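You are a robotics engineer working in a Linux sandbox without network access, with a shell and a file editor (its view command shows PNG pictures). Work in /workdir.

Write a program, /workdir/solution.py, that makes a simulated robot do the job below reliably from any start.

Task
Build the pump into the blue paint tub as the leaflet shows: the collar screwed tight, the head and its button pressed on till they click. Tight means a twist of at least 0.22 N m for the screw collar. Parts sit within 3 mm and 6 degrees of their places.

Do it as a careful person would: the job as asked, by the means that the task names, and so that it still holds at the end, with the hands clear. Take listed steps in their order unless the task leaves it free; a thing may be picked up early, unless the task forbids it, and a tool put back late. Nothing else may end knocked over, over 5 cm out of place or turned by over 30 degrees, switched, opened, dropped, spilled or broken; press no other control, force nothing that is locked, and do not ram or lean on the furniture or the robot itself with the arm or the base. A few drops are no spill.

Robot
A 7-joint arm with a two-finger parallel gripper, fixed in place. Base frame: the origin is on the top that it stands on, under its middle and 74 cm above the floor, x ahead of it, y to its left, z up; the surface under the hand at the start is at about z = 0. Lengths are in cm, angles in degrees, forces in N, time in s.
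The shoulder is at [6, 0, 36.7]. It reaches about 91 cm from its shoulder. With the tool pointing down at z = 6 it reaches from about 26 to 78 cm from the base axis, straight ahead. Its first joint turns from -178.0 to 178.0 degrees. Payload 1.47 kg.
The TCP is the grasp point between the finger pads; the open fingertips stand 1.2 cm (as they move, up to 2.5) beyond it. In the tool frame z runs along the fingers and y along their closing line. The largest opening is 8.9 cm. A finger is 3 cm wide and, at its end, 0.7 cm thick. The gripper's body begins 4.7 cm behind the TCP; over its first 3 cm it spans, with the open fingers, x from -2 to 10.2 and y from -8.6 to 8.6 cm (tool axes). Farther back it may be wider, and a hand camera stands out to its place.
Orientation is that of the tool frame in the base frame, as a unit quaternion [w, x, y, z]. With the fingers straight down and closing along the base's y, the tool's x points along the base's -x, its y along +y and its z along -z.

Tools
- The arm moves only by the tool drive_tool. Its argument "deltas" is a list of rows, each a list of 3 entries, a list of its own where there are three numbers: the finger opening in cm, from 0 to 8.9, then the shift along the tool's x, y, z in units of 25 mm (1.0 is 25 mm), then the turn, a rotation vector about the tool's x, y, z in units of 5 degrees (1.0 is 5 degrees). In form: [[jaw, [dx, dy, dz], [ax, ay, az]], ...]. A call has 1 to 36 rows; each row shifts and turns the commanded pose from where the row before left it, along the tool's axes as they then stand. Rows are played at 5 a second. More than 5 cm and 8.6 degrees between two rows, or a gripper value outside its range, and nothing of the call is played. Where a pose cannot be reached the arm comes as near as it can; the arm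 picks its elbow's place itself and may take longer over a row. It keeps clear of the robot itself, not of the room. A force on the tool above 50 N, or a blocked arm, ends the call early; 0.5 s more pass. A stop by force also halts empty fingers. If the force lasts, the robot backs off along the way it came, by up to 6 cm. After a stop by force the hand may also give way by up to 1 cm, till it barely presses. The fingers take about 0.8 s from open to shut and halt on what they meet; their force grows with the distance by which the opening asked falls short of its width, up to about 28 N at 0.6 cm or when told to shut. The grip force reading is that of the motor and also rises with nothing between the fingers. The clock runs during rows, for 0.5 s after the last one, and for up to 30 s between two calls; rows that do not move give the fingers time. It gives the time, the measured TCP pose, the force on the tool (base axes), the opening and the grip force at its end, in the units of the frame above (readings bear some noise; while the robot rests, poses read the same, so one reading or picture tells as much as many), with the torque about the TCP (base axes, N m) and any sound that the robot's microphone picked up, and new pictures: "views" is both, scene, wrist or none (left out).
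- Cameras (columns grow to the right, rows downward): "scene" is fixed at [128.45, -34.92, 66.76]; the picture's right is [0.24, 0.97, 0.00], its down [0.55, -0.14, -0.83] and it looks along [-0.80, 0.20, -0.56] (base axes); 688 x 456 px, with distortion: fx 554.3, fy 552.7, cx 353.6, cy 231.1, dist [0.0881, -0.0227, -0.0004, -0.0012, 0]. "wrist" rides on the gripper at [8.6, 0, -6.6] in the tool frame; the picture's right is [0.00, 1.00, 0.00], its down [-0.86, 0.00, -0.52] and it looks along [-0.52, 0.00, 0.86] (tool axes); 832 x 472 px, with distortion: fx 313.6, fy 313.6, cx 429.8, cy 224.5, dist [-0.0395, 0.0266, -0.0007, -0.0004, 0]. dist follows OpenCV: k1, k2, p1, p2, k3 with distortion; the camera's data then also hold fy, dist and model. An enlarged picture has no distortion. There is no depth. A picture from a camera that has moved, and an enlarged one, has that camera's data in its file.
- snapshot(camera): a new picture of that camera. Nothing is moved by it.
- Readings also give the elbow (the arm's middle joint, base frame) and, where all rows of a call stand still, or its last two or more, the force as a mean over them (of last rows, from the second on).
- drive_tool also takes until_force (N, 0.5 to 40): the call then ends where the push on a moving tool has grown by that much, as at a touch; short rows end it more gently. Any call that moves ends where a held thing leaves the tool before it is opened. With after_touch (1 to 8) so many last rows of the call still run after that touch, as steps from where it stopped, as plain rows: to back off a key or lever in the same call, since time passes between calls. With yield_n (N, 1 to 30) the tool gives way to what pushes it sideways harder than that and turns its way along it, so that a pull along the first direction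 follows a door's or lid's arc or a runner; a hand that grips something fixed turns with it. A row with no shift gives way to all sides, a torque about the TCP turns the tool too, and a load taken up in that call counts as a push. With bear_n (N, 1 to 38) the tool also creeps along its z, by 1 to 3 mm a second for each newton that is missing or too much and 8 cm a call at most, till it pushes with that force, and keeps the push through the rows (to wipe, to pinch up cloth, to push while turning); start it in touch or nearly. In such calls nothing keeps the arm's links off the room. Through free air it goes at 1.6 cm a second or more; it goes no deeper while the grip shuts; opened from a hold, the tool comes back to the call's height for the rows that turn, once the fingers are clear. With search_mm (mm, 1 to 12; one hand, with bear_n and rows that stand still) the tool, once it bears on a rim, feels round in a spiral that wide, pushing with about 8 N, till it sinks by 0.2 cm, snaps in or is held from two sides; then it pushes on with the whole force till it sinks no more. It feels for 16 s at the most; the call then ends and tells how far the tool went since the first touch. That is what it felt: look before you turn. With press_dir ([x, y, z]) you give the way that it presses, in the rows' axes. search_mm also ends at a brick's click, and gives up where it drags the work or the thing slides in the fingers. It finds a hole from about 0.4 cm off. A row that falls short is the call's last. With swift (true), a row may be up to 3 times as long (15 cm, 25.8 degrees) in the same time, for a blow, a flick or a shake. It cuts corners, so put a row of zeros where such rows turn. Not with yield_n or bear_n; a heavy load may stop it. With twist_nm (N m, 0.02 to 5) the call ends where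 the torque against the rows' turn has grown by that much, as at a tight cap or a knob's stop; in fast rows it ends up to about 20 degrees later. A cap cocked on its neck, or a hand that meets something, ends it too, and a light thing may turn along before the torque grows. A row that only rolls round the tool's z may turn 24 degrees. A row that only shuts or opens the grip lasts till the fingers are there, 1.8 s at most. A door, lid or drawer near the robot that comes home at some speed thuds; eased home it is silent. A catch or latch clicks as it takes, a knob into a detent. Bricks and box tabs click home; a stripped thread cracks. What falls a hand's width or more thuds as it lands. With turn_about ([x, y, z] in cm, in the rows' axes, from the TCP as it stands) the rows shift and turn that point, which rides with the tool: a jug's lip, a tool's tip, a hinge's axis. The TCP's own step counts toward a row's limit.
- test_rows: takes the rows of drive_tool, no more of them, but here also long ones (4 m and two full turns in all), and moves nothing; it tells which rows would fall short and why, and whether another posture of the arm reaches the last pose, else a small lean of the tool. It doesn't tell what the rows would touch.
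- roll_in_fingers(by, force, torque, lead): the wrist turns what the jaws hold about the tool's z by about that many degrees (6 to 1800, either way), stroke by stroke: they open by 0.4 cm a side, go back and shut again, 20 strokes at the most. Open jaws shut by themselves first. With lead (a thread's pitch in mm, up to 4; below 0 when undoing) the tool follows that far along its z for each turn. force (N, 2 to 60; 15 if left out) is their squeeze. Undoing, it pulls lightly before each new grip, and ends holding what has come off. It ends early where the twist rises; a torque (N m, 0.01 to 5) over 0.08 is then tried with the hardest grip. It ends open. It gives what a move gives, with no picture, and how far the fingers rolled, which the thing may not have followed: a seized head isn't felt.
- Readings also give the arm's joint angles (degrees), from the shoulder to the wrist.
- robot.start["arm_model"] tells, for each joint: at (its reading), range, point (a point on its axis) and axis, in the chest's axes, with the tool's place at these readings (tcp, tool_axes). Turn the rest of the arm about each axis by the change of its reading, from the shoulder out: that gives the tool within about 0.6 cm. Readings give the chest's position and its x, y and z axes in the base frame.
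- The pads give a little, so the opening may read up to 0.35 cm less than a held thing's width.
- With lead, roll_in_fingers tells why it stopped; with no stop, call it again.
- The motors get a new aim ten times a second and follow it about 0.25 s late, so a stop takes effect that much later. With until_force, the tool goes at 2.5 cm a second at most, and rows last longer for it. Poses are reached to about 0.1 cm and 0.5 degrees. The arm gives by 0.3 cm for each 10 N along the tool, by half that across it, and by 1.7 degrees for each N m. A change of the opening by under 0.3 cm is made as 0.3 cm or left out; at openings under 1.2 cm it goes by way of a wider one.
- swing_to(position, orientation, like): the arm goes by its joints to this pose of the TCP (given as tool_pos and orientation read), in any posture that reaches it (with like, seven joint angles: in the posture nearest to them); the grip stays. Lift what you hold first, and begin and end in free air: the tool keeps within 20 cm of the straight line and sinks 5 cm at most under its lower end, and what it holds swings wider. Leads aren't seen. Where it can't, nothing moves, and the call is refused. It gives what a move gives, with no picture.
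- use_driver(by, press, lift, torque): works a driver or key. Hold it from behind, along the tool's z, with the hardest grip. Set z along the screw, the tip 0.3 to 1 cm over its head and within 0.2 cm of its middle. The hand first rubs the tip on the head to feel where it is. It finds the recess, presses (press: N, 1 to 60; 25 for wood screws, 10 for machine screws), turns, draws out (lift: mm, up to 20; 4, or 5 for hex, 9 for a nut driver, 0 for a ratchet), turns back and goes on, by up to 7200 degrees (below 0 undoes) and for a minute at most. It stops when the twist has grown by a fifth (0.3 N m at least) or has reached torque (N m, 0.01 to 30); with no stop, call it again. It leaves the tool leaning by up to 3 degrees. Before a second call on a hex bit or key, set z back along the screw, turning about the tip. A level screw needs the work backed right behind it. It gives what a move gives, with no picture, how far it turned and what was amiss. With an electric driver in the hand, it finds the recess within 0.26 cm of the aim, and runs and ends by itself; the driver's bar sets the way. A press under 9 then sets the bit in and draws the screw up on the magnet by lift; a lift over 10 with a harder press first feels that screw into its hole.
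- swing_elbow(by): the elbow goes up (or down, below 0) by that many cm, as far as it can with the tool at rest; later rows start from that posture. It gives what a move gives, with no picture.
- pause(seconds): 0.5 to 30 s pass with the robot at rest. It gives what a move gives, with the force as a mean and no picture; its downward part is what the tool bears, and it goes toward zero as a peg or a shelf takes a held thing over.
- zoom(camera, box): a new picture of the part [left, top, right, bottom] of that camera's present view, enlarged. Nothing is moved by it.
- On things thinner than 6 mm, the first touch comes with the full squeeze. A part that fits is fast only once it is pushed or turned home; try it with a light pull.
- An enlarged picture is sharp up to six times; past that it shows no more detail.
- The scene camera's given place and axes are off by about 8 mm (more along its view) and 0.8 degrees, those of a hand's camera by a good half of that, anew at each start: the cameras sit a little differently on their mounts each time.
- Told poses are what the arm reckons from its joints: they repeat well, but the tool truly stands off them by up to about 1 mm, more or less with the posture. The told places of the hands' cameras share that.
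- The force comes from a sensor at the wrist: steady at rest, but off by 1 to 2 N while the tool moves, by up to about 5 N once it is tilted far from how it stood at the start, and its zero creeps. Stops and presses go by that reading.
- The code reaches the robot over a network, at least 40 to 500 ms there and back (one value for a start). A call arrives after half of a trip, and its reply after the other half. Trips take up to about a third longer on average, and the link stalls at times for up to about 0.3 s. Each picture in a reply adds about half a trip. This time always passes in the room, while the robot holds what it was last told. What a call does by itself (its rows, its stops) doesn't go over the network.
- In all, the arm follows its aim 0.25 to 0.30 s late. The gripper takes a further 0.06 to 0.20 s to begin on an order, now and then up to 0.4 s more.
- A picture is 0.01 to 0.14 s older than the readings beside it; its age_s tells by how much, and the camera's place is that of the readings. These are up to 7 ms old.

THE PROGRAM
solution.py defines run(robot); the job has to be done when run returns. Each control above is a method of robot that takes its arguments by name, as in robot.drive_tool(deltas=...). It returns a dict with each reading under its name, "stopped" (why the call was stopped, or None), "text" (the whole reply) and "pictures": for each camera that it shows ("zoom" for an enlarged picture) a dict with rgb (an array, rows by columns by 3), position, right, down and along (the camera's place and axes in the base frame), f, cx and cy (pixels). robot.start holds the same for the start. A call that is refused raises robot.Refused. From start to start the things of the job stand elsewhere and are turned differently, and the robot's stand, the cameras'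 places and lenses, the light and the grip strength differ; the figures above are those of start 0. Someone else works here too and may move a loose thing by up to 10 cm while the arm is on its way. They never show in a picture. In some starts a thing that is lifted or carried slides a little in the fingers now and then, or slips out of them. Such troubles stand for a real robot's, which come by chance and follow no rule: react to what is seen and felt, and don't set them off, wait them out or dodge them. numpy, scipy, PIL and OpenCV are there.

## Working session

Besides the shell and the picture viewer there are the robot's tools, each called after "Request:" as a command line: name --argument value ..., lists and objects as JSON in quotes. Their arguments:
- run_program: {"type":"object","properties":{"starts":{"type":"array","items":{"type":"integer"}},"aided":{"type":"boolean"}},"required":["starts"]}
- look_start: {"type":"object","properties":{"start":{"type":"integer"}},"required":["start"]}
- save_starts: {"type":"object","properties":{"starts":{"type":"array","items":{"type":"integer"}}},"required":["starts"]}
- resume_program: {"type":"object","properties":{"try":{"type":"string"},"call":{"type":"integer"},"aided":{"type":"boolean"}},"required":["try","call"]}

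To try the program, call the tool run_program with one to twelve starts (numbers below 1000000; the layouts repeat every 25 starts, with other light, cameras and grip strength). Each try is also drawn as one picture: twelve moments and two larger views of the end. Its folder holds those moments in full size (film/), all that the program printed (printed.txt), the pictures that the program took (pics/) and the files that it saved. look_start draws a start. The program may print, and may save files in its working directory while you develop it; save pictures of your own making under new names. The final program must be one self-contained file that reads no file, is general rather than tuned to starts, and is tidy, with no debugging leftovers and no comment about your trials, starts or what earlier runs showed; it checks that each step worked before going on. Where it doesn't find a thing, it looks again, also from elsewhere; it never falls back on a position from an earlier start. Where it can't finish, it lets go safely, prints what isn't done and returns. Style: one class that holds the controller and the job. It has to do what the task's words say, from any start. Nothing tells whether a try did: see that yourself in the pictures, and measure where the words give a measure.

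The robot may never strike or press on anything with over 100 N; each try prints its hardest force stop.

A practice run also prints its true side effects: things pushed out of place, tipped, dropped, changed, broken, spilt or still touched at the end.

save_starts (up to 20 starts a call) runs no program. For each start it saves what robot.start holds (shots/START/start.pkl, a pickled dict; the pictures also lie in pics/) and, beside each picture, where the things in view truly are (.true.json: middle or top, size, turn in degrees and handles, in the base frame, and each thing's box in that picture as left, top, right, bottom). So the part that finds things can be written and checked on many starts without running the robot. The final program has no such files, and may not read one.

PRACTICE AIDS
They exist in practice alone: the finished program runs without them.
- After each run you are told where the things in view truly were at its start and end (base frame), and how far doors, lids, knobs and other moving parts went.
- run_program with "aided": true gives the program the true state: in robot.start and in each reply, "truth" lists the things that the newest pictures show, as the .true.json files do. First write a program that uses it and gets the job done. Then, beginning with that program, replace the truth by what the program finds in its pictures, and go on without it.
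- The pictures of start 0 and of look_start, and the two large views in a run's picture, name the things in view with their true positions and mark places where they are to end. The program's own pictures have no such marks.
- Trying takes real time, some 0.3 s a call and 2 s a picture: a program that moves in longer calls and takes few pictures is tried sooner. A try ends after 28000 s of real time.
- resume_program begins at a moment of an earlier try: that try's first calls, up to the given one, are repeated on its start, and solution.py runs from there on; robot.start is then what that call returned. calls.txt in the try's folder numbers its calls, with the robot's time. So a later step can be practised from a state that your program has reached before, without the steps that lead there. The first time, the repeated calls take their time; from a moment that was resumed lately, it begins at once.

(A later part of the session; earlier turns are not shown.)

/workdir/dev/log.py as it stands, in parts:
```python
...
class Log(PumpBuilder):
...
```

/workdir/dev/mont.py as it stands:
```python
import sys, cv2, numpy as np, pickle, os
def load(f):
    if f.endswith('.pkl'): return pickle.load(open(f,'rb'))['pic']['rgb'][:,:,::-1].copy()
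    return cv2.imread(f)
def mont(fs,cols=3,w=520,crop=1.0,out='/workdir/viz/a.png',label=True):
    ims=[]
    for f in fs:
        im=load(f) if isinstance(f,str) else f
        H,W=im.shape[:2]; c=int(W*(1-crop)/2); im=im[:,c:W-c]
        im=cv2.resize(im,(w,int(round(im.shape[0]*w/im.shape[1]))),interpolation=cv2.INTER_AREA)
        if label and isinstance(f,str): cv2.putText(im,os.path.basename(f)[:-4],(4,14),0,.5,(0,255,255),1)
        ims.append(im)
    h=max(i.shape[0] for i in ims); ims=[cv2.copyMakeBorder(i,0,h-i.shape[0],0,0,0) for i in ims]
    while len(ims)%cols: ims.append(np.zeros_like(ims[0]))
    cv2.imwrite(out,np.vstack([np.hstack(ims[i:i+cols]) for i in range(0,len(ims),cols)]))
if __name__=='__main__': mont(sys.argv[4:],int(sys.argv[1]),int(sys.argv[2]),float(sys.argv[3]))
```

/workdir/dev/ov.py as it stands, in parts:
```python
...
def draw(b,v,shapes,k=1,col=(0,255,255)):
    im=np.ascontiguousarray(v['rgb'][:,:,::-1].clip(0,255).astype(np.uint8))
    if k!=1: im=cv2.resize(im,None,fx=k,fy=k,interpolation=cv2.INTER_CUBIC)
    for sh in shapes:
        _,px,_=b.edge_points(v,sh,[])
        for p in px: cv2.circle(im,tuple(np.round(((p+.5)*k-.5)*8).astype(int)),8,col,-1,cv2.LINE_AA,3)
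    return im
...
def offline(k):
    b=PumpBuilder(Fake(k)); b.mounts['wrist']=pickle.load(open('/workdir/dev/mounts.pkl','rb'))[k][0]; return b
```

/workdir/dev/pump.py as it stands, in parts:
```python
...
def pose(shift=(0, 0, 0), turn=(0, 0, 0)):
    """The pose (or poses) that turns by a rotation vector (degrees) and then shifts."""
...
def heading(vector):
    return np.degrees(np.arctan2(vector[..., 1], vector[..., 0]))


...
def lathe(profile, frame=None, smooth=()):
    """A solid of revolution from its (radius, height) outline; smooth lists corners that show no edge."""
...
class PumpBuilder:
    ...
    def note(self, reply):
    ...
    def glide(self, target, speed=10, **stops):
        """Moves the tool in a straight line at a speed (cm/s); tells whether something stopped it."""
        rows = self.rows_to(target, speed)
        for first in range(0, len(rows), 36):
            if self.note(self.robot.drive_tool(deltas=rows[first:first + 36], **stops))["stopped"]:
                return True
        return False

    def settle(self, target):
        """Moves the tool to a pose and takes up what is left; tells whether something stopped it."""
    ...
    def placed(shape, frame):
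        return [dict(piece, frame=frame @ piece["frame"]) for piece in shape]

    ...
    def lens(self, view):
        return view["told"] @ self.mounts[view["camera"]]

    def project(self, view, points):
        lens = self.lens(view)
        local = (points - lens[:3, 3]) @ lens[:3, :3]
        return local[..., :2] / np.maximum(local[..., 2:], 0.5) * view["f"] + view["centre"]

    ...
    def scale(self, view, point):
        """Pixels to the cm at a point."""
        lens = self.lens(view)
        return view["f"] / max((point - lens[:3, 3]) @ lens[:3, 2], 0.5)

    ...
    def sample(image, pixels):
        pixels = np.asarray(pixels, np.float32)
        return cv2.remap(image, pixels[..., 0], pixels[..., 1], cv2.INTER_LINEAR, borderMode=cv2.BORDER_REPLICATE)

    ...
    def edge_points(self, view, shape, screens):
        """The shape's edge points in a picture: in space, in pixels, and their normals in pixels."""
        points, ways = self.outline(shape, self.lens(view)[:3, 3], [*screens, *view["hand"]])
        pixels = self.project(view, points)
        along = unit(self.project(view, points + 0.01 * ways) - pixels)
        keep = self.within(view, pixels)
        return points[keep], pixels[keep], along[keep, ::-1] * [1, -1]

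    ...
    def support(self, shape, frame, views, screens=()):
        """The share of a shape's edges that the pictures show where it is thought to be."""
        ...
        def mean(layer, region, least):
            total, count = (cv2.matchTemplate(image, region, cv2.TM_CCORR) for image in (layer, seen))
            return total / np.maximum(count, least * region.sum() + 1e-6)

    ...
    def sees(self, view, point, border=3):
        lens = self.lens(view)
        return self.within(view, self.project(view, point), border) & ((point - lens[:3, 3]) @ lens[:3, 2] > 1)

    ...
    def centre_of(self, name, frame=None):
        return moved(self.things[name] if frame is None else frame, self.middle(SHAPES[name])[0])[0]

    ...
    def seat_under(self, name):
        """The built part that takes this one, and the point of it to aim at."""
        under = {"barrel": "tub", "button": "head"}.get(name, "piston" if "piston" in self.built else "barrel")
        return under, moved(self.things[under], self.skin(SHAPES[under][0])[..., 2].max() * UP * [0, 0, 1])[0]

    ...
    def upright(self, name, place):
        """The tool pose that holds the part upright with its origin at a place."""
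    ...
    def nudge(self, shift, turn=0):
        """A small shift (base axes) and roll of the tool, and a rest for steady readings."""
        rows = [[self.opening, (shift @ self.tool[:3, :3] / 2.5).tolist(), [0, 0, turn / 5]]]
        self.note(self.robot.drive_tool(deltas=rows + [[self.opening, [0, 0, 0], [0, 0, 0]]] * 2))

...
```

View /workdir/viz/a.png

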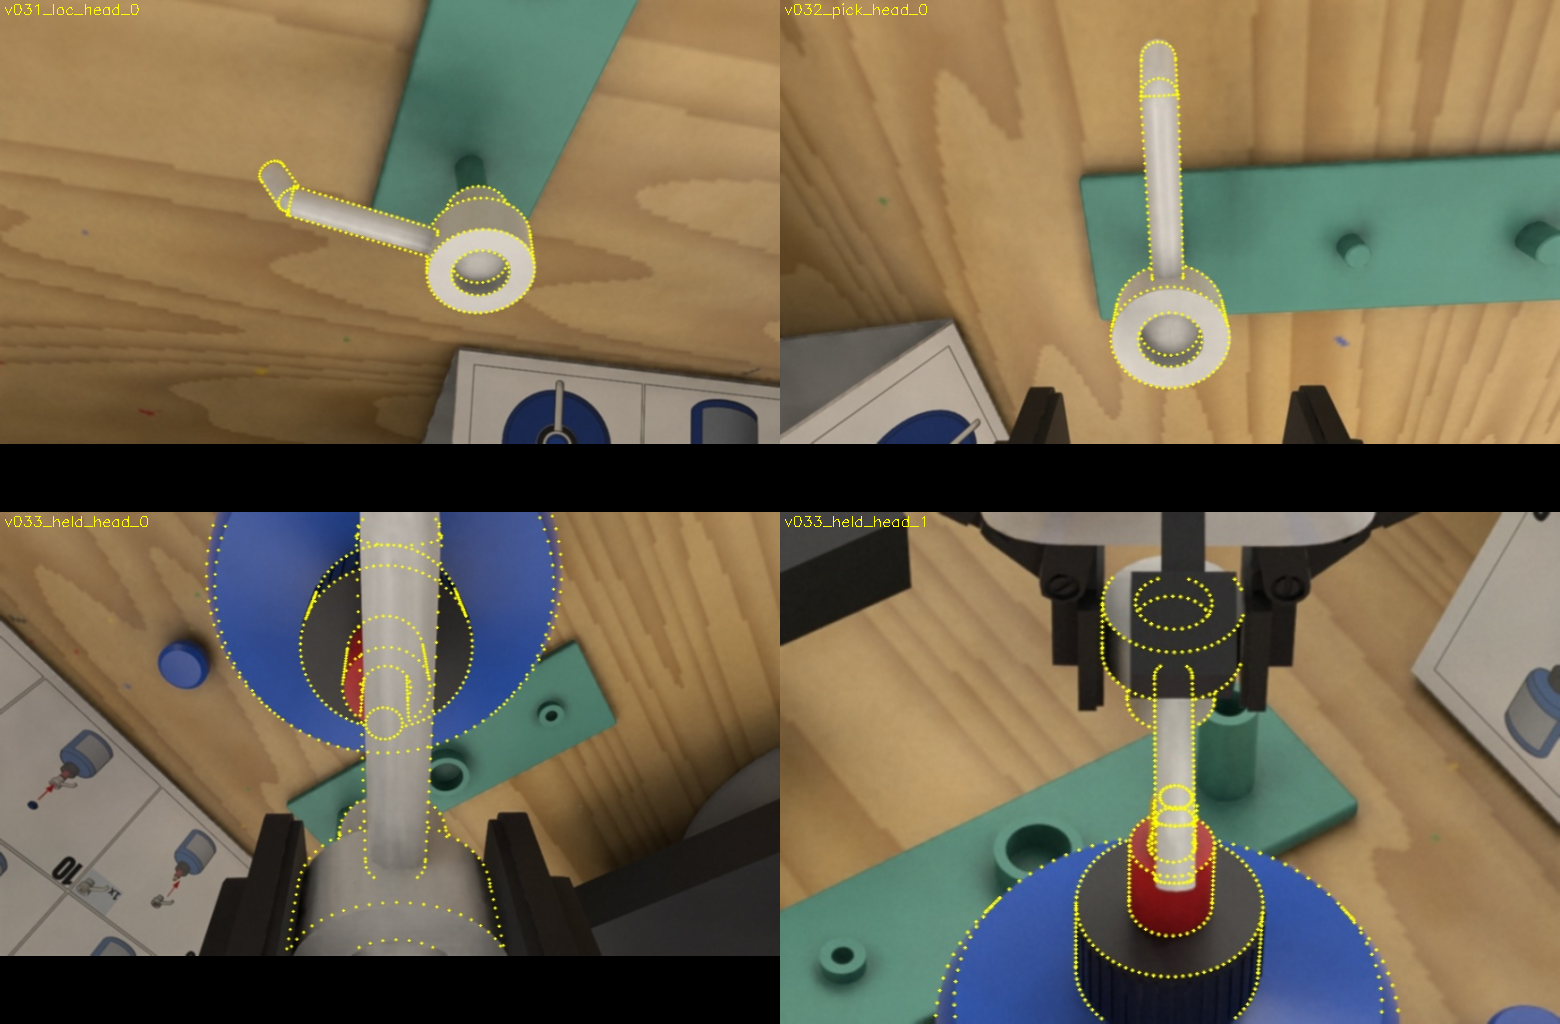

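```bash
cd /workdir; cut -c1-150 runs/012_start14/printed.txt | head -24; grep -n -A14 "^button above" runs/013_start14/printed.txt | cut -c1-130; awk '$2>600 && $2<612' runs/014_start14/calls.txt; grep -m3 -n "" runs/014_start14/calls.txt
```

```text
down t 280.2 p [37.79, 16.46, 17.1] F [0.3, 0.1, -0.2] T [-0.01, 0.04, -0.01] w 6.81 0.0 stop None []
shut t 282.3 p [37.8, 16.45, 17.11] F [1.7, 2.4, -0.4] T [-0.02, 0.06, -0.01] w 5.37 27.5 stop None ['mean force: [1.29, 1.76, -0.32]']
0 [-0.05, 0.05, 0.07] [1.88, 2.47, -0.28] 58.2 76.0 61.0
1 [-0.01, 0.07, 0.09] [1.89, 2.27, -0.25] 56.2 74.0 61.0
2 [-0.22, -0.22, 0.18] [0.19, 0.64, -0.27] 54.5 72.0 61.0
3 [-0.18, -0.11, 0.27] [1.69, 2.49, -0.63] 52.5 70.0 61.0
4 [-0.13, 0.01, 0.35] [0.53, 0.61, 0.12] 50.6 69.0 60.0
5 [-0.44, -0.3, 0.22] [0.17, -0.19, 0.27] 48.3 67.0 58.0
6 [-0.42, -0.27, 0.15] [-0.12, -0.26, -0.08] 46.7 65.0 57.0
7 [-0.35, -0.23, -0.03] [-0.24, -0.28, 0.04] 44.3 63.0 55.0
8 [0.44, 0.31, 0.3] [-0.06, -0.49, 0.24] 42.5 62.0 54.0
9 [-0.46, -0.32, 0.19] [-0.35, -0.43, 0.21] 40.5 61.0 52.0
10 [-0.43, -0.23, 0.22] [0.09, -0.45, -0.08] 38.3 59.0 51.0
11 [-0.51, -0.24, 0.19] [0.14, -0.38, 0.01] 36.5 58.0 49.0
12 [-0.49, -0.2, 0.02] [0.06, -0.14, 0.22] 34.5 56.0 48.0
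13 [0.35, 0.31, 0.45] [0.17, -0.1, 0.05] 32.6 55.0 47.0
14 [0.19, 0.19, 0.27] [0.3, -1.02, -0.04] 30.2 53.0 45.0
15 [0.52, 0.42, 0.26] [-0.88, -1.91, -0.15] 28.4 52.0 44.0
open t 308.1 p [37.8, 16.39, 17.03] F [-0.1, 0.1, -0.2] T [-0.01, -0.02, -0.01] w 6.81 0.0 stop None ['mean force: [0.21, 0.06, -0.67]']
    collar [37.7, 16.3, 15.1] 52.0 0 [13.6, 16.6]
    tub [37.7, 16.3, 7.5] 44.0 0 [0.0, 15.0]
    piston [37.7, 16.4, 16.7] 87.0 0 [12.5, 21.0]
55:button above t 393.6 p [38.28, 30.04, 8.98] F [0.2, 0.2, -0.5] T [-0.01, 0.03, -0.01] w 4.55 0.0 stop None []
56-down t 398.7 p [38.34, 30.14, 3.08] F [0.2, -0.1, 0.0] T [0.02, 0.03, -0.01] w 4.55 0.0 stop None []
57-shut t 400.2 p [38.29, 30.17, 3.1] F [0.4, 0.1, 0.2] T [0.01, 0.03, -0.02] w 3.0 27.5 stop None ['mean force: [0.26, -0.07, 0.0
58-up t 401.4 p [38.24, 30.08, 9.01] F [0.2, -0.2, -0.4] T [0.04, 0.02, -0.02] w 3.0 27.3 stop None []
59-    button [37.7, 16.3, 25.8] 3.0 1 [24.9, 26.7]
60-    piston [37.7, 16.3, 16.8] 86.0 2 [12.5, 21.1]
61-in t 409.9 p [37.12, 16.02, 26.29] F [-0.1, 0.2, 0.7] T [0.03, 0.0, -0.01] w 3.0 28.2 stop stopped in row 2: the force on the t
62-   part z 23.25
63-    button [37.7, 16.3, 24.0] 3.0 0 [23.2, 24.9]
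64-open t 411.5 p [37.09, 16.02, 26.28] F [0.1, 0.1, -0.2] T [0.0, 0.0, -0.02] w 4.33 0.0 stop None ['mean force: [0.02, 0.13, -0.
65-off t 414.1 p [37.08, 16.0, 29.28] F [0.0, 0.1, -0.3] T [0.0, 0.0, -0.01] w 4.37 0.1 stop None ['mean force: [0.01, 0.14, -0.27
66-    tub [37.7, 16.3, 7.5] 44.0 0 [0.0, 15.0]
67-    piston [37.7, 16.4, 16.8] 87.0 0 [12.5, 21.0]
68-    bush [37.7, 16.3, 15.2] -6.0 0 [14.2, 16.2]
69-    collar [37.7, 16.3, 15.1] 52.0 0 [13.6, 16.6]
404 600.6 s swing_to
405 601.7 s pause
406 602.8 s drive_tool
407 603.6 s drive_tool
408 604.5 s drive_tool
409 604.6 s zoom
410 604.8 s zoom
411 607.4 s drive_tool
412 608.3 s drive_tool
413 609.1 s drive_tool
414 610.0 s drive_tool
415 610.9 s drive_tool
416 611.7 s drive_tool
1:1 0.1 s zoom
2:2 6.8 s swing_to
3:3 7.9 s pause
```

```bash
cd /workdir/dev; cat >> log.py <<'E'
def resumed(robot,start,path):
    st=pickle.load(open(f'/workdir/shots/{start}/start.pkl','rb')); now=robot.start
    class R:
        start=st; Refused=robot.Refused
        def __getattr__(s,k): return getattr(robot,k)
    b=Log(R()); d=pickle.load(open(path,'rb'))
    for k in('things','mounts','hold','held','built','truth','label','overviews'):
        if k in d: setattr(b,k,d[k])
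    b.overviews=[b.revive(v) for v in b.overviews]
    b.note(b.robot.pause(seconds=.5)); b.opening=0.0 if b.held else min(8.9,b.reading['gripper_width']); return b
def revive(s,v):
    sm=cv2.GaussianBlur(np.asarray(v['raw'],np.float32),(0,0),.9); return dict(v,rgb=sm,tone=np.sqrt(sm+8)*24)
Log.revive=revive
E
cat > ../solution.py <<'E'
import sys; sys.path.insert(0,'/workdir/dev')
from log import *
def run(robot):
    b=resumed(robot,14,'/workdir/runs/014_start14/v033_held_head.pkl'); b.label=-33.3
    def say(tag):
        r=b.reading; b.robot.snapshot(camera='scene'); t=b.truth
        print(tag,r['time_s'],'head',b.things['head'][:3,3],'F',r['force'],r['stopped'] and r['stopped'][:200],'| true',t['head']['centre'],t['head']['tilt'],t['head']['yaw'],t['piston']['centre'],t['piston']['tilt'],t['tub']['centre'])
    point=b.seat_under('head')[1]*[1,1,0]; print(point)
    b.settle(b.upright('head',point+21.45*UP)); say('above')
    b.glide(b.upright('head',point+20*UP),until_force=6); say('touch')
    for k in range(8):
        b.nudge(-.08*UP); say('n')
        if b.reading['force'][2]>12: break
    r=b.note(b.robot.drive_tool(deltas=[[0,[0,0,0],[0,0,0]]]*5,bear_n=12,search_mm=3)); say('search'); print(r['text'][-400:] if 'truth' not in r['text'][-400:] else [x[:200] for x in r['text'].split('\n') if not x.startswith(('truth','joint','chest','elbow'))])
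    for k in range(20):
        b.nudge(-.1*UP); say('n')
        if b.clicked or b.reading['force'][2]>44: break
E
```

```text
(no output)
```

Request:
resume_program --try "014_start14" --call 410 --aided true

```text
start 14: the program ran to its end; ended at 646 s after 45 calls; force stops 0; side effects: pp head is still touched; picture: runs/015_start14/film.png
truly, at the start (base frame, cm): blue paint tub middle [37.8, 16.4, 7.5], turned 61.0 degrees; pump barrel middle [55.0, 25.1, 1.5], turned -149.0 degrees; valve ball middle [30.3, 30.3, 0.7], turned 177.0 degrees; pump spring middle [73.3, 17.5, 2.0], turned 169.0 degrees; pump piston middle [50.4, 11.3, 4.3], turned 90.0 degrees; guide bush middle [44.7, 32.9, 1.0], turned 26.0 degrees; lock sleeve middle [43.3, 2.7, 1.3], turned -13.0 degrees; screw collar middle [13.1, 31.8, 1.5], turned -58.0 degrees; pump head middle [69.6, 26.7, 5.6], turned 85.0 degrees; blue button middle [38.8, 30.6, 0.9], turned 18.0 degrees; leaflet middle [43.0, 47.7, 13.3], turned 0.0 degrees; well rack middle [23.0, 21.0, 2.4], turned 0.0 degrees
truly, at the end (base frame, cm): blue paint tub middle [37.8, 16.5, 7.5], turned 60.0 degrees; pump piston middle [37.9, 16.6, 16.8], turned 48.0 degrees; guide bush middle [37.9, 16.5, 15.2], turned -47.0 degrees; lock sleeve middle [34.7, 4.0, 1.3], turned -11.0 degrees; screw collar middle [37.8, 16.5, 15.1], turned 11.0 degrees; pump head middle [40.6, 15.1, 21.5], turned 57.0 degrees; blue button middle [38.8, 30.6, 0.9], turned 18.0 degrees; well rack middle [23.0, 21.0, 2.4], turned 0.0 degrees; leaflet middle [43.0, 47.7, 13.3], turned 0.0 degrees; peg rack middle [65.8, 19.0, 2.7], turned -5.0 degrees
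7.95 16.59 20.51] F [-1.2, 0.5, 5.9] None | true [40.6, 14.8, 22.6] 3 57.0 [38.0, 16.5, 16.8] 1 [37.8, 16.5, 7.5]
n 610.3 head [37.95 16.59 20.51] F [-1.3, 0.5, 5.9] None | true [40.6, 14.8, 22.6] 3 57.0 [38.0, 16.5, 16.8] 1 [37.8, 16.5, 7.5]
n 611.7 head [37.96 16.6  20.47] F [-1.6, 0.2, 7.5] None | true [40.6, 14.8, 22.5] 3 57.0 [38.0, 16.5, 16.8] 1 [37.8, 16.5, 7.5]
n 613.1 head [37.95 16.64 20.42] F [-1.6, -0.2, 8.7] None | true [40.6, 14.9, 22.5] 3 57.0 [38.0, 16.5, 16.7] 1 [37.8, 16.5, 7.5]
n 614.6 head [37.93 16.57 20.15] F [-1.1, 0.1, 4.7] None | true [40.6, 14.8, 22.2] 3 57.0 [38.0, 16.5, 16.8] 1 [37.8, 16.5, 7.5]
search 631.7 head [37.87 16.74 20.02] F [0.2, -2.9, 9.4] None | true [40.5, 15.0, 22.0] 2 56.0 [37.9, 16.6, 16.8] 2 [37.8, 16.5, 7.5]
-1.5, -0.06, 7.31]
torque: [-0.05, 0.07, 0.0]
gripper_width: 3.77
finger_force: 28.1
joint angles: [25.9, -13.4, 1.9, 147.5, 0.4, 45.6, 61.4]
elbow: [4.4, -0.59, 66.41]
joints allow a turn about the tool's z of: [120.0, -280.0]
the tool went since the first touch: [-0.07, 0.21, -0.14]
chest position: [-0.0, -0.01, 36.69]
chest axes: [[1.0, 0.0, 0.0001], [0.0, 1.0, 0.0001], [-0.0001, -0.0001, 1.0]]
n 633.1 head [37.86 16.75 20.02] F [-0.5, -2.7, 9.0] None | true [40.5, 15.0, 22.0] 3 57.0 [37.9, 16.6, 16.8] 2 [37.8, 16.5, 7.5]
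n 634.5 head [37.9  16.75 20.02] F [-1.0, -3.6, 11.0] None | true [40.5, 15.0, 22.0] 3 57.0 [37.9, 16.6, 16.8] 2 [37.8, 16.5, 7.5]
n 636.0 head [37.91 16.76 20.01] F [-1.6, -3.9, 13.0] None | true [40.5, 15.1, 22.0] 3 57.0 [37.9, 16.6, 16.8] 2 [37.8, 16.5, 7.5]
n 637.4 head [37.93 16.77 20.  ] F [-2.3, -4.4, 15.0] None | true [40.5, 15.1, 22.0] 3 57.0 [37.9, 16.6, 16.8] 2 [37.8, 16.5, 7.5]
n 638.8 head [37.96 16.8  19.96] F [-3.1, -4.8, 17.0] None | true [40.5, 15.1, 22.0] 3 57.0 [37.9, 16.6, 16.8] 2 [37.8, 16.5, 7.5]
n 640.2 head [37.98 16.81 19.93] F [-3.9, -5.2, 19.2] None | true [40.6, 15.1, 22.0] 3 57.0 [37.9, 16.6, 16.8] 2 [37.8, 16.5, 7.5]
n 641.7 head [37.98 16.8  19.92] F [-4.2, -4.7, 20.6] None | true [40.6, 15.1, 21.9] 3 57.0 [37.9, 16.6, 16.8] 2 [37.8, 16.5, 7.5]
n 643.1 head [37.99 16.81 19.92] F [-4.1, -4.8, 20.6] None | true [40.6, 15.1, 21.9] 3 57.0 [37.9, 16.6, 16.8] 2 [37.8, 16.5, 7.5]
n 644.5 head [37.99 16.83 19.87] F [-4.9, -5.7, 23.4] None | true [40.6, 15.1, 21.9] 3 57.0 [37.9, 16.6, 16.8] 3 [37.8, 16.5, 7.5]
   heard snap drive_tool
n 645.9 head [37.97 16.81 19.51] F [-3.6, -4.9, 18.2] None | true [40.6, 15.1, 21.5] 2 57.0 [37.9, 16.6, 16.8] 2 [37.8, 16.5, 7.5]
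```

```bash
cd /workdir; head -12 runs/015_start14/printed.txt | cut -c1-260; ls runs/015_start14 runs/015_start14/film
```

```text
[37.91 16.52  0.  ]
above 601.5 head [37.93 16.57 21.4 ] F [0.1, -0.2, -0.5] None | true [40.6, 14.8, 23.5] 4 57.0 [37.9, 16.5, 16.8] 0 [37.8, 16.5, 7.5]
touch 603.2 head [37.91 16.62 20.59] F [0.0, 0.2, 0.8] stopped in row 1: the force on the tool changed by as much as was asked; the commanded pose now lies on the row's line, as far along as the tool got | true [40.6, 14.9, 22.7] 3 57.0 [37.9, 16.5, 16.8] 1 [3
n 604.6 head [37.9  16.55 20.58] F [0.1, 0.3, 2.2] None | true [40.5, 14.8, 22.6] 3 57.0 [37.9, 16.5, 16.8] 0 [37.8, 16.5, 7.5]
n 606.0 head [37.93 16.57 20.54] F [-0.4, 0.1, 3.5] None | true [40.6, 14.8, 22.6] 3 57.0 [38.0, 16.5, 16.8] 1 [37.8, 16.5, 7.5]
n 607.5 head [37.95 16.61 20.52] F [-1.2, 0.1, 5.2] None | true [40.6, 14.9, 22.6] 3 57.0 [38.0, 16.5, 16.8] 1 [37.8, 16.5, 7.5]
n 608.9 head [37.95 16.59 20.51] F [-1.2, 0.5, 5.9] None | true [40.6, 14.8, 22.6] 3 57.0 [38.0, 16.5, 16.8] 1 [37.8, 16.5, 7.5]
n 610.3 head [37.95 16.59 20.51] F [-1.3, 0.5, 5.9] None | true [40.6, 14.8, 22.6] 3 57.0 [38.0, 16.5, 16.8] 1 [37.8, 16.5, 7.5]
n 611.7 head [37.96 16.6  20.47] F [-1.6, 0.2, 7.5] None | true [40.6, 14.8, 22.5] 3 57.0 [38.0, 16.5, 16.8] 1 [37.8, 16.5, 7.5]
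n 613.1 head [37.95 16.64 20.42] F [-1.6, -0.2, 8.7] None | true [40.6, 14.9, 22.5] 3 57.0 [38.0, 16.5, 16.7] 1 [37.8, 16.5, 7.5]
n 614.6 head [37.93 16.57 20.15] F [-1.1, 0.1, 4.7] None | true [40.6, 14.8, 22.2] 3 57.0 [38.0, 16.5, 16.8] 1 [37.8, 16.5, 7.5]
search 631.7 head [37.87 16.74 20.02] F [0.2, -2.9, 9.4] None | true [40.5, 15.0, 22.0] 2 56.0 [37.9, 16.6, 16.8] 2 [37.8, 16.5, 7.5]
runs/015_start14:
calls.txt
film
film.png
pics
printed.txt
solution.py

runs/015_start14/film:
00_0s.png
01_54s.png
02_110s.png
03_171s.png
04_267s.png
05_421s.png
06_602s.png
07_610s.png
08_632s.png
09_637s.png
10_642s.png
11_646s.png
```

View /workdir/runs/015_start14/film.png

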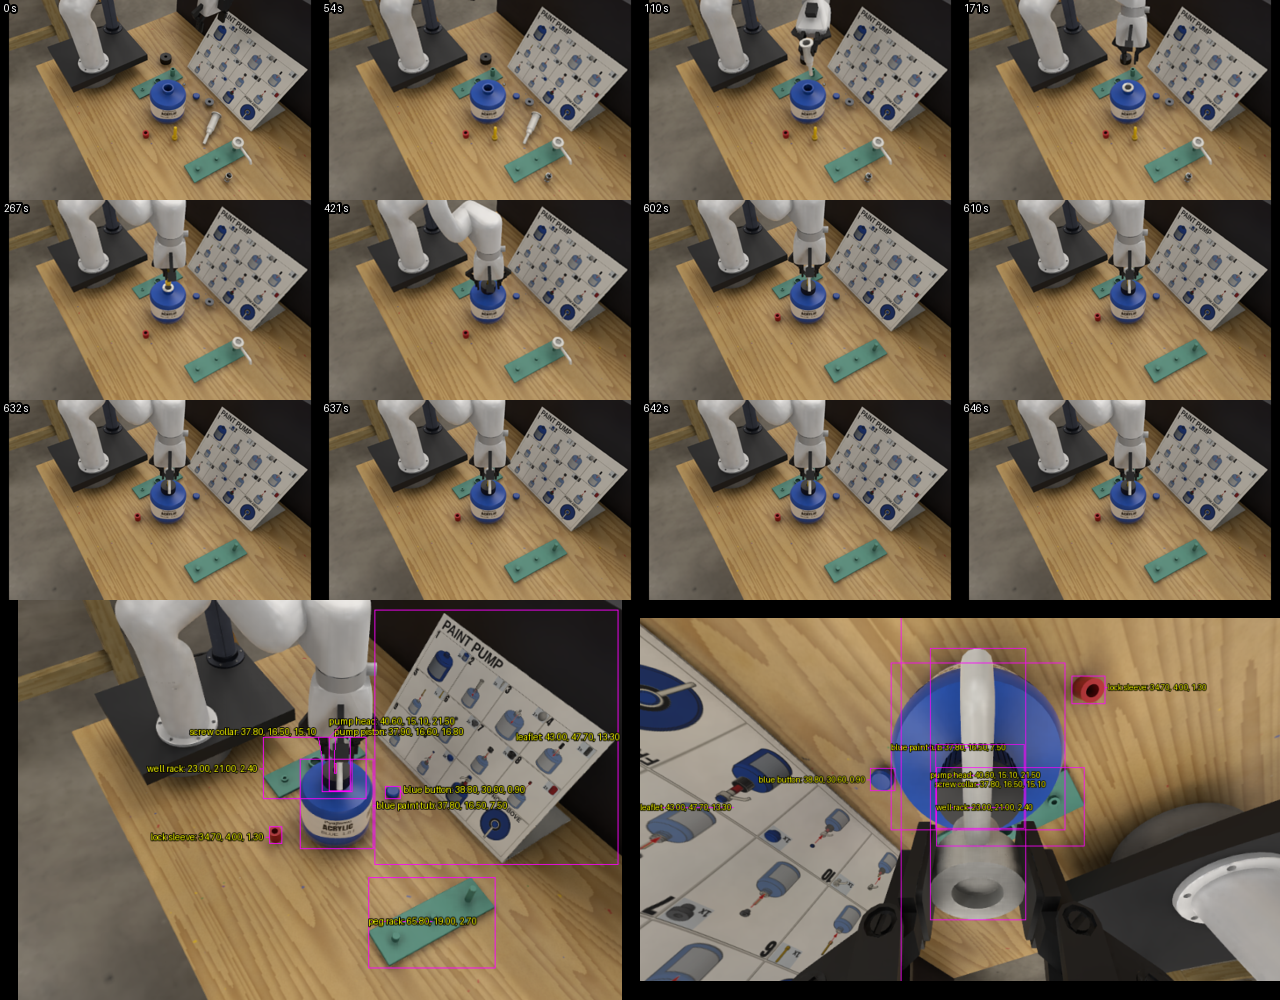

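```bash
cd /workdir/dev; cat > hd.py <<'E'
from log import *
import glob
from scipy.optimize import minimize
b=offline(14); V=[]
for f in sorted(glob.glob('../runs/014_start14/v0[3-9]*_loc_head.pkl'))[1:]:
    d=pickle.load(open(f,'rb')); b.mounts=d['mounts']; v=revive(None,d['views'][0])
    if b.sees(v,np.array([63,-6.8,2]),60) and b.scale(v,np.array([63,-6.8,2]))>25: V.append(v); t=d['truth']['head']
print(len(V),t)
F=pose((63,-6.8,0),(0,0,t['yaw']-90))@pose((-3.15,0,0))
F=b.fit(SHAPES['head'],F,V,[1,1,.01,0,0,5],.5); print(F[:3,3],heading(F[:3,0]),[round(b.support(SHAPES['head'],F,[v]),2) for v in V])
V=V[:9]; print([(round(heading(b.lens(v)[:3,3]-F[:3,3])),round(b.lens(v)[2,3])) for v in V])
def shape(p):
    r1,h1,R,H,rs,hs,sz,sa,sl,sr,ta,tl=p
    end=np.array([1.5+sl*np.sin(np.radians(sa*10)),0,sz+sl*np.cos(np.radians(sa*10))])
    return [lathe([(0,1.4),(.65,1.4),(.65,0),(r1,0),(r1,h1),(R,h1),(R,H),(rs,H),(rs,hs),(0,hs)],smooth=(1,)),rod(sr,sl,pose((1.5,0,sz),(0,sa*10,0))),rod(sr,tl,pose(end,(0,ta*100,0)))]
p0=np.array([1.2,1.8,1.9,3.6,1.02,2.9,2.65,9.1,5.5,.5,1.45,1.5])
P=[b.fit(SHAPES['head'],F,[v],[.1,.1,0,0,0,0],0) for v in V]
def score(p):
    sh=shape(p); s=0
    for v,G in zip(V,P):
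        _,px,n=b.edge_points(v,b.placed(sh,G),[]); k=b.scale(v,G[:3,3])*.03
        s+=np.tanh(np.linalg.norm(b.sample(v['tone'],(px+k*n)[None])-b.sample(v['tone'],(px-k*n)[None]),axis=2)/30).mean()
    return s/len(V)
p=p0.copy(); best=score(p); print(best)
for st in(.12,.06,.03,.03):
    for i in range(len(p)):
        for sg in(1,-1):
            while True:
                q=p.copy(); q[i]+=sg*st; s=score(q)
                if s>best: p,best=q,s
                else: break
    P=[b.fit(shape(p),F,[v],[.1,.1,0,0,0,0],0) for v in V]; best=score(p); print(p,best)
ims=[]
for v,G in list(zip(V,P))[:6]:
    u=b.project(v,b.centre_of('head',G)).astype(int); im=draw(b,v,[b.placed(shape(p),G)],2); u=np.clip(u*2,[420,300],[1664-420,944-300]); ims.append(im[u[1]-300:u[1]+300,u[0]-420:u[0]+420])
mont(ims,3,520)
E
OMP_NUM_THREADS=1 python hd.py
```

```text
17 {'name': 'pump head', 'centre': [63.0, -6.8, 1.8], 'size': [3.8, 10.1, 3.6], 'yaw': 90.0, 'tilt': 0, 'foot_top_z': [0.0, 3.6]}
[59.96 -6.79  0.  ] 1.5735181458953755 [0.56, 0.55, 0.57, 0.56, 0.79, 0.71, 0.8, 0.71, 0.75, 0.87, 0.75, 0.72, 0.76, 0.75, 0.69, 0.82, 0.57]
[(-69, 26), (-48, 26), (-58, 26), (-50, 27), (49, 25), (31, 25), (23, 26), (47, 26), (31, 25)]
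0.7031517
[1.2  1.8  1.9  3.6  1.02 3.02 2.65 9.1  5.5  0.5  1.45 1.5 ] 0.7064861
[1.2  1.8  1.9  3.6  1.02 3.02 2.65 9.1  5.5  0.5  1.45 1.5 ] 0.7064861
[1.2  1.8  1.9  3.6  1.02 3.02 2.62 9.04 5.5  0.5  1.45 1.5 ] 0.7103637
[1.2  1.8  1.9  3.6  1.02 3.02 2.59 9.01 5.5  0.5  1.45 1.5 ] 0.7122713
```

View /workdir/viz/a.png

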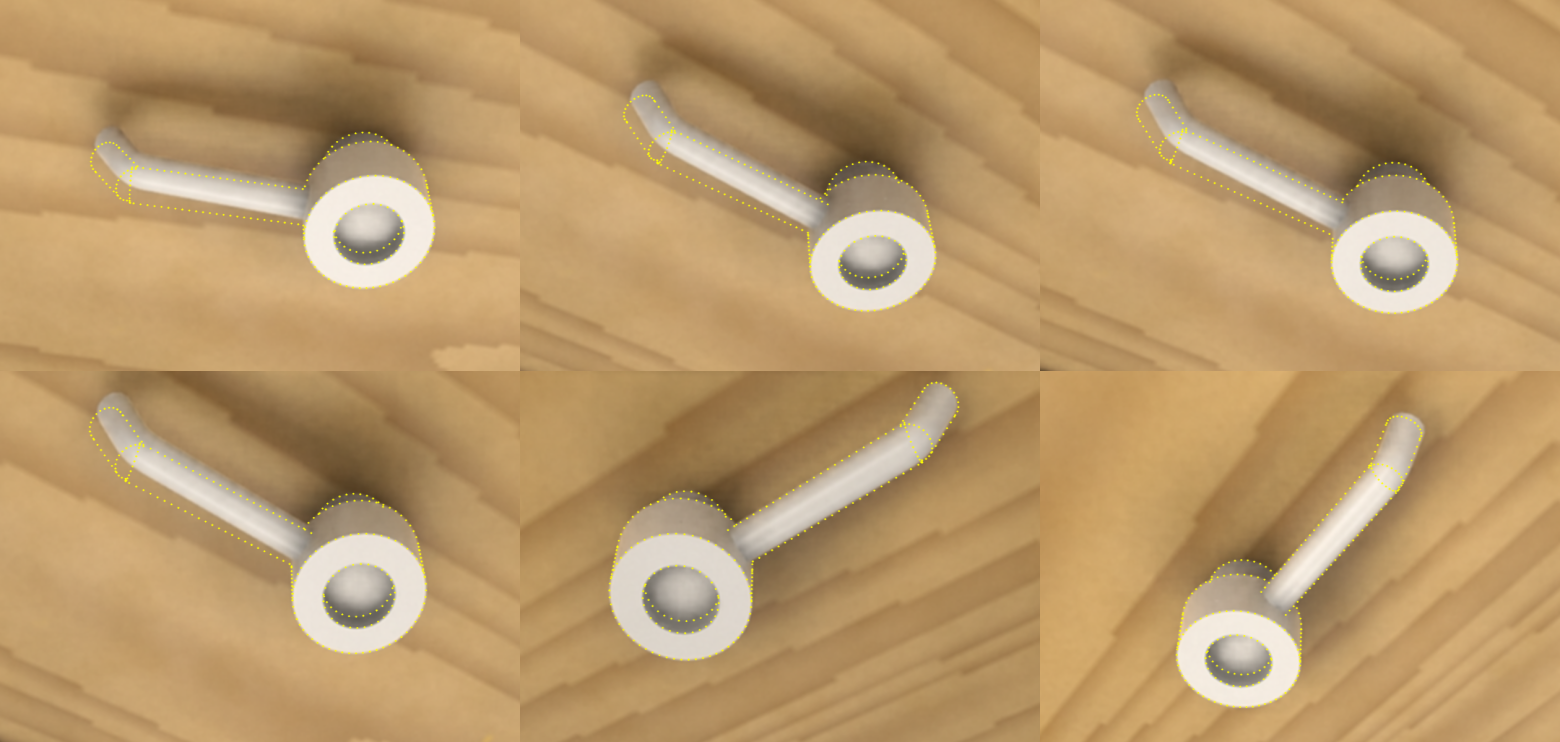

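```bash
cd /workdir/dev; python - <<'E'
s=open('hd.py').read()
s=s.replace("V=V[:9];","F=pose(F[:3,3]); V=V[:9];")
s=s.replace("P=[b.fit(SHAPES['head'],F,[v]","P=[b.fit(SHAPES['head'][:1],F,[v]").replace("b.fit(shape(p),F,[v]","b.fit(shape(p)[:1],F,[v]")
s=s.replace("p=p0.copy(); best","""c=[]
for sz in np.arange(2.3,2.95,.1):
  for sa in np.arange(9,9.9,.1):
    q=p0.copy(); q[6:8]=sz,sa; c.append((score(q),sz,sa))
c.sort(reverse=True); print(np.array(c[:4])); p0[6:8]=c[0][1:]
p=p0.copy(); best""")
open('hd.py','w').write(s)
E
OMP_NUM_THREADS=1 python hd.py | tail -9
```

```text
[[0.8  2.5  9.5 ]
 [0.8  2.4  9.3 ]
 [0.79 2.4  9.4 ]
 [0.79 2.5  9.4 ]]
0.7964518
[1.2  1.8  1.9  3.6  1.02 3.02 2.5  9.5  5.5  0.5  1.45 1.5 ] 0.79932237
[1.2  1.8  1.9  3.6  1.02 3.02 2.5  9.44 5.5  0.5  1.45 1.5 ] 0.8001635
[1.2  1.8  1.9  3.6  1.02 3.02 2.47 9.44 5.47 0.5  1.45 1.5 ] 0.80644417
[1.2  1.8  1.9  3.6  1.02 3.02 2.47 9.41 5.47 0.5  1.45 1.5 ] 0.80749863
```

View /workdir/viz/a.png

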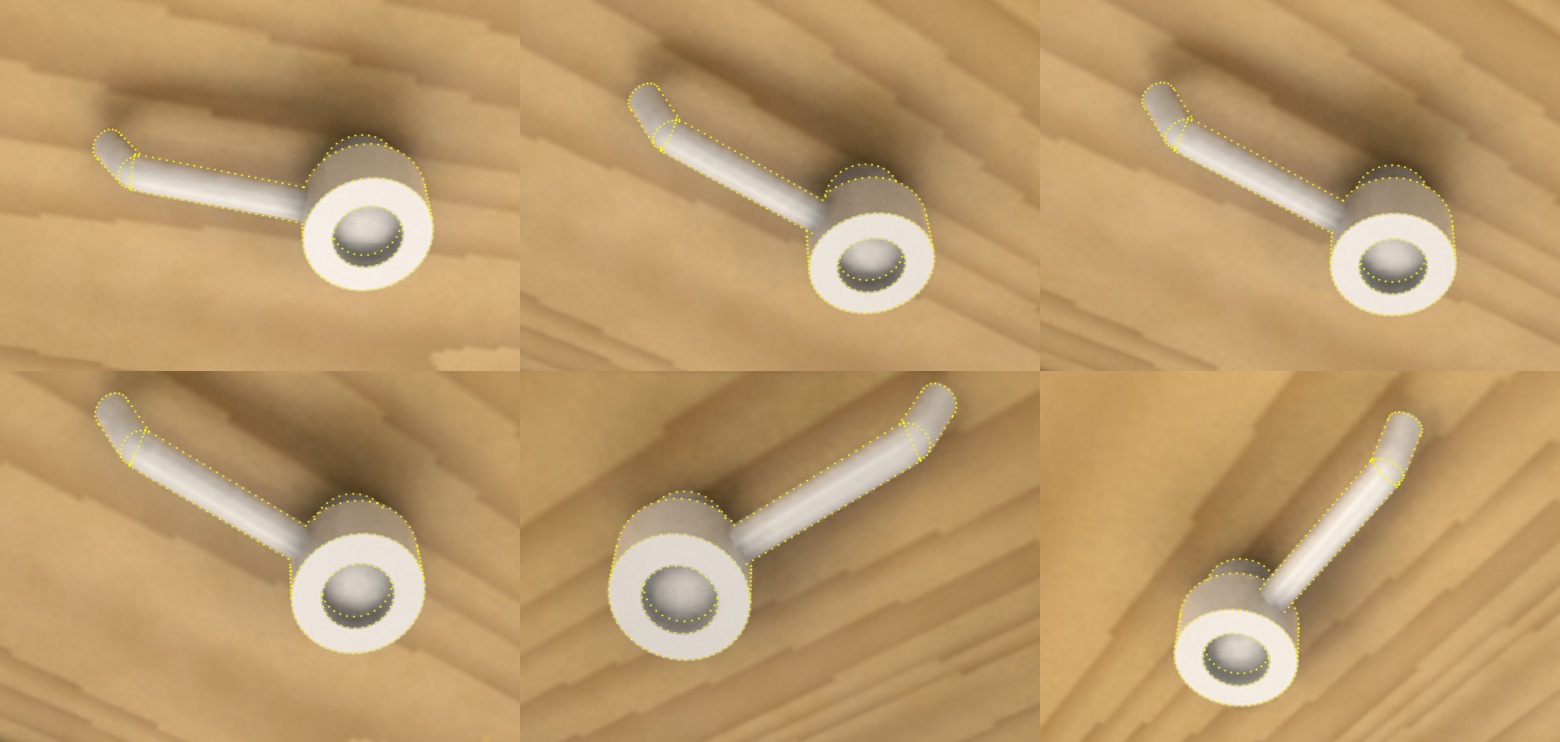

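```bash
cd /workdir/runs/014_start14; grep -n REFUSED printed.txt | head -3 | cut -c1-80; python ../../dev/mont.py 3 500 0.6 v*_seat_ball_0.jpg v*_seat_spring_0.jpg v*_held_ball_0.jpg v*_held_barrel_0.jpg v*_held_barrel_1.jpg v*_held_collar_0.jpg
```

```text
1:   REFUSED swing_to it found no way there; nothing moved
2:   REFUSED swing_to it found no way there; nothing moved
3:   REFUSED swing_to it found no way there; nothing moved
```

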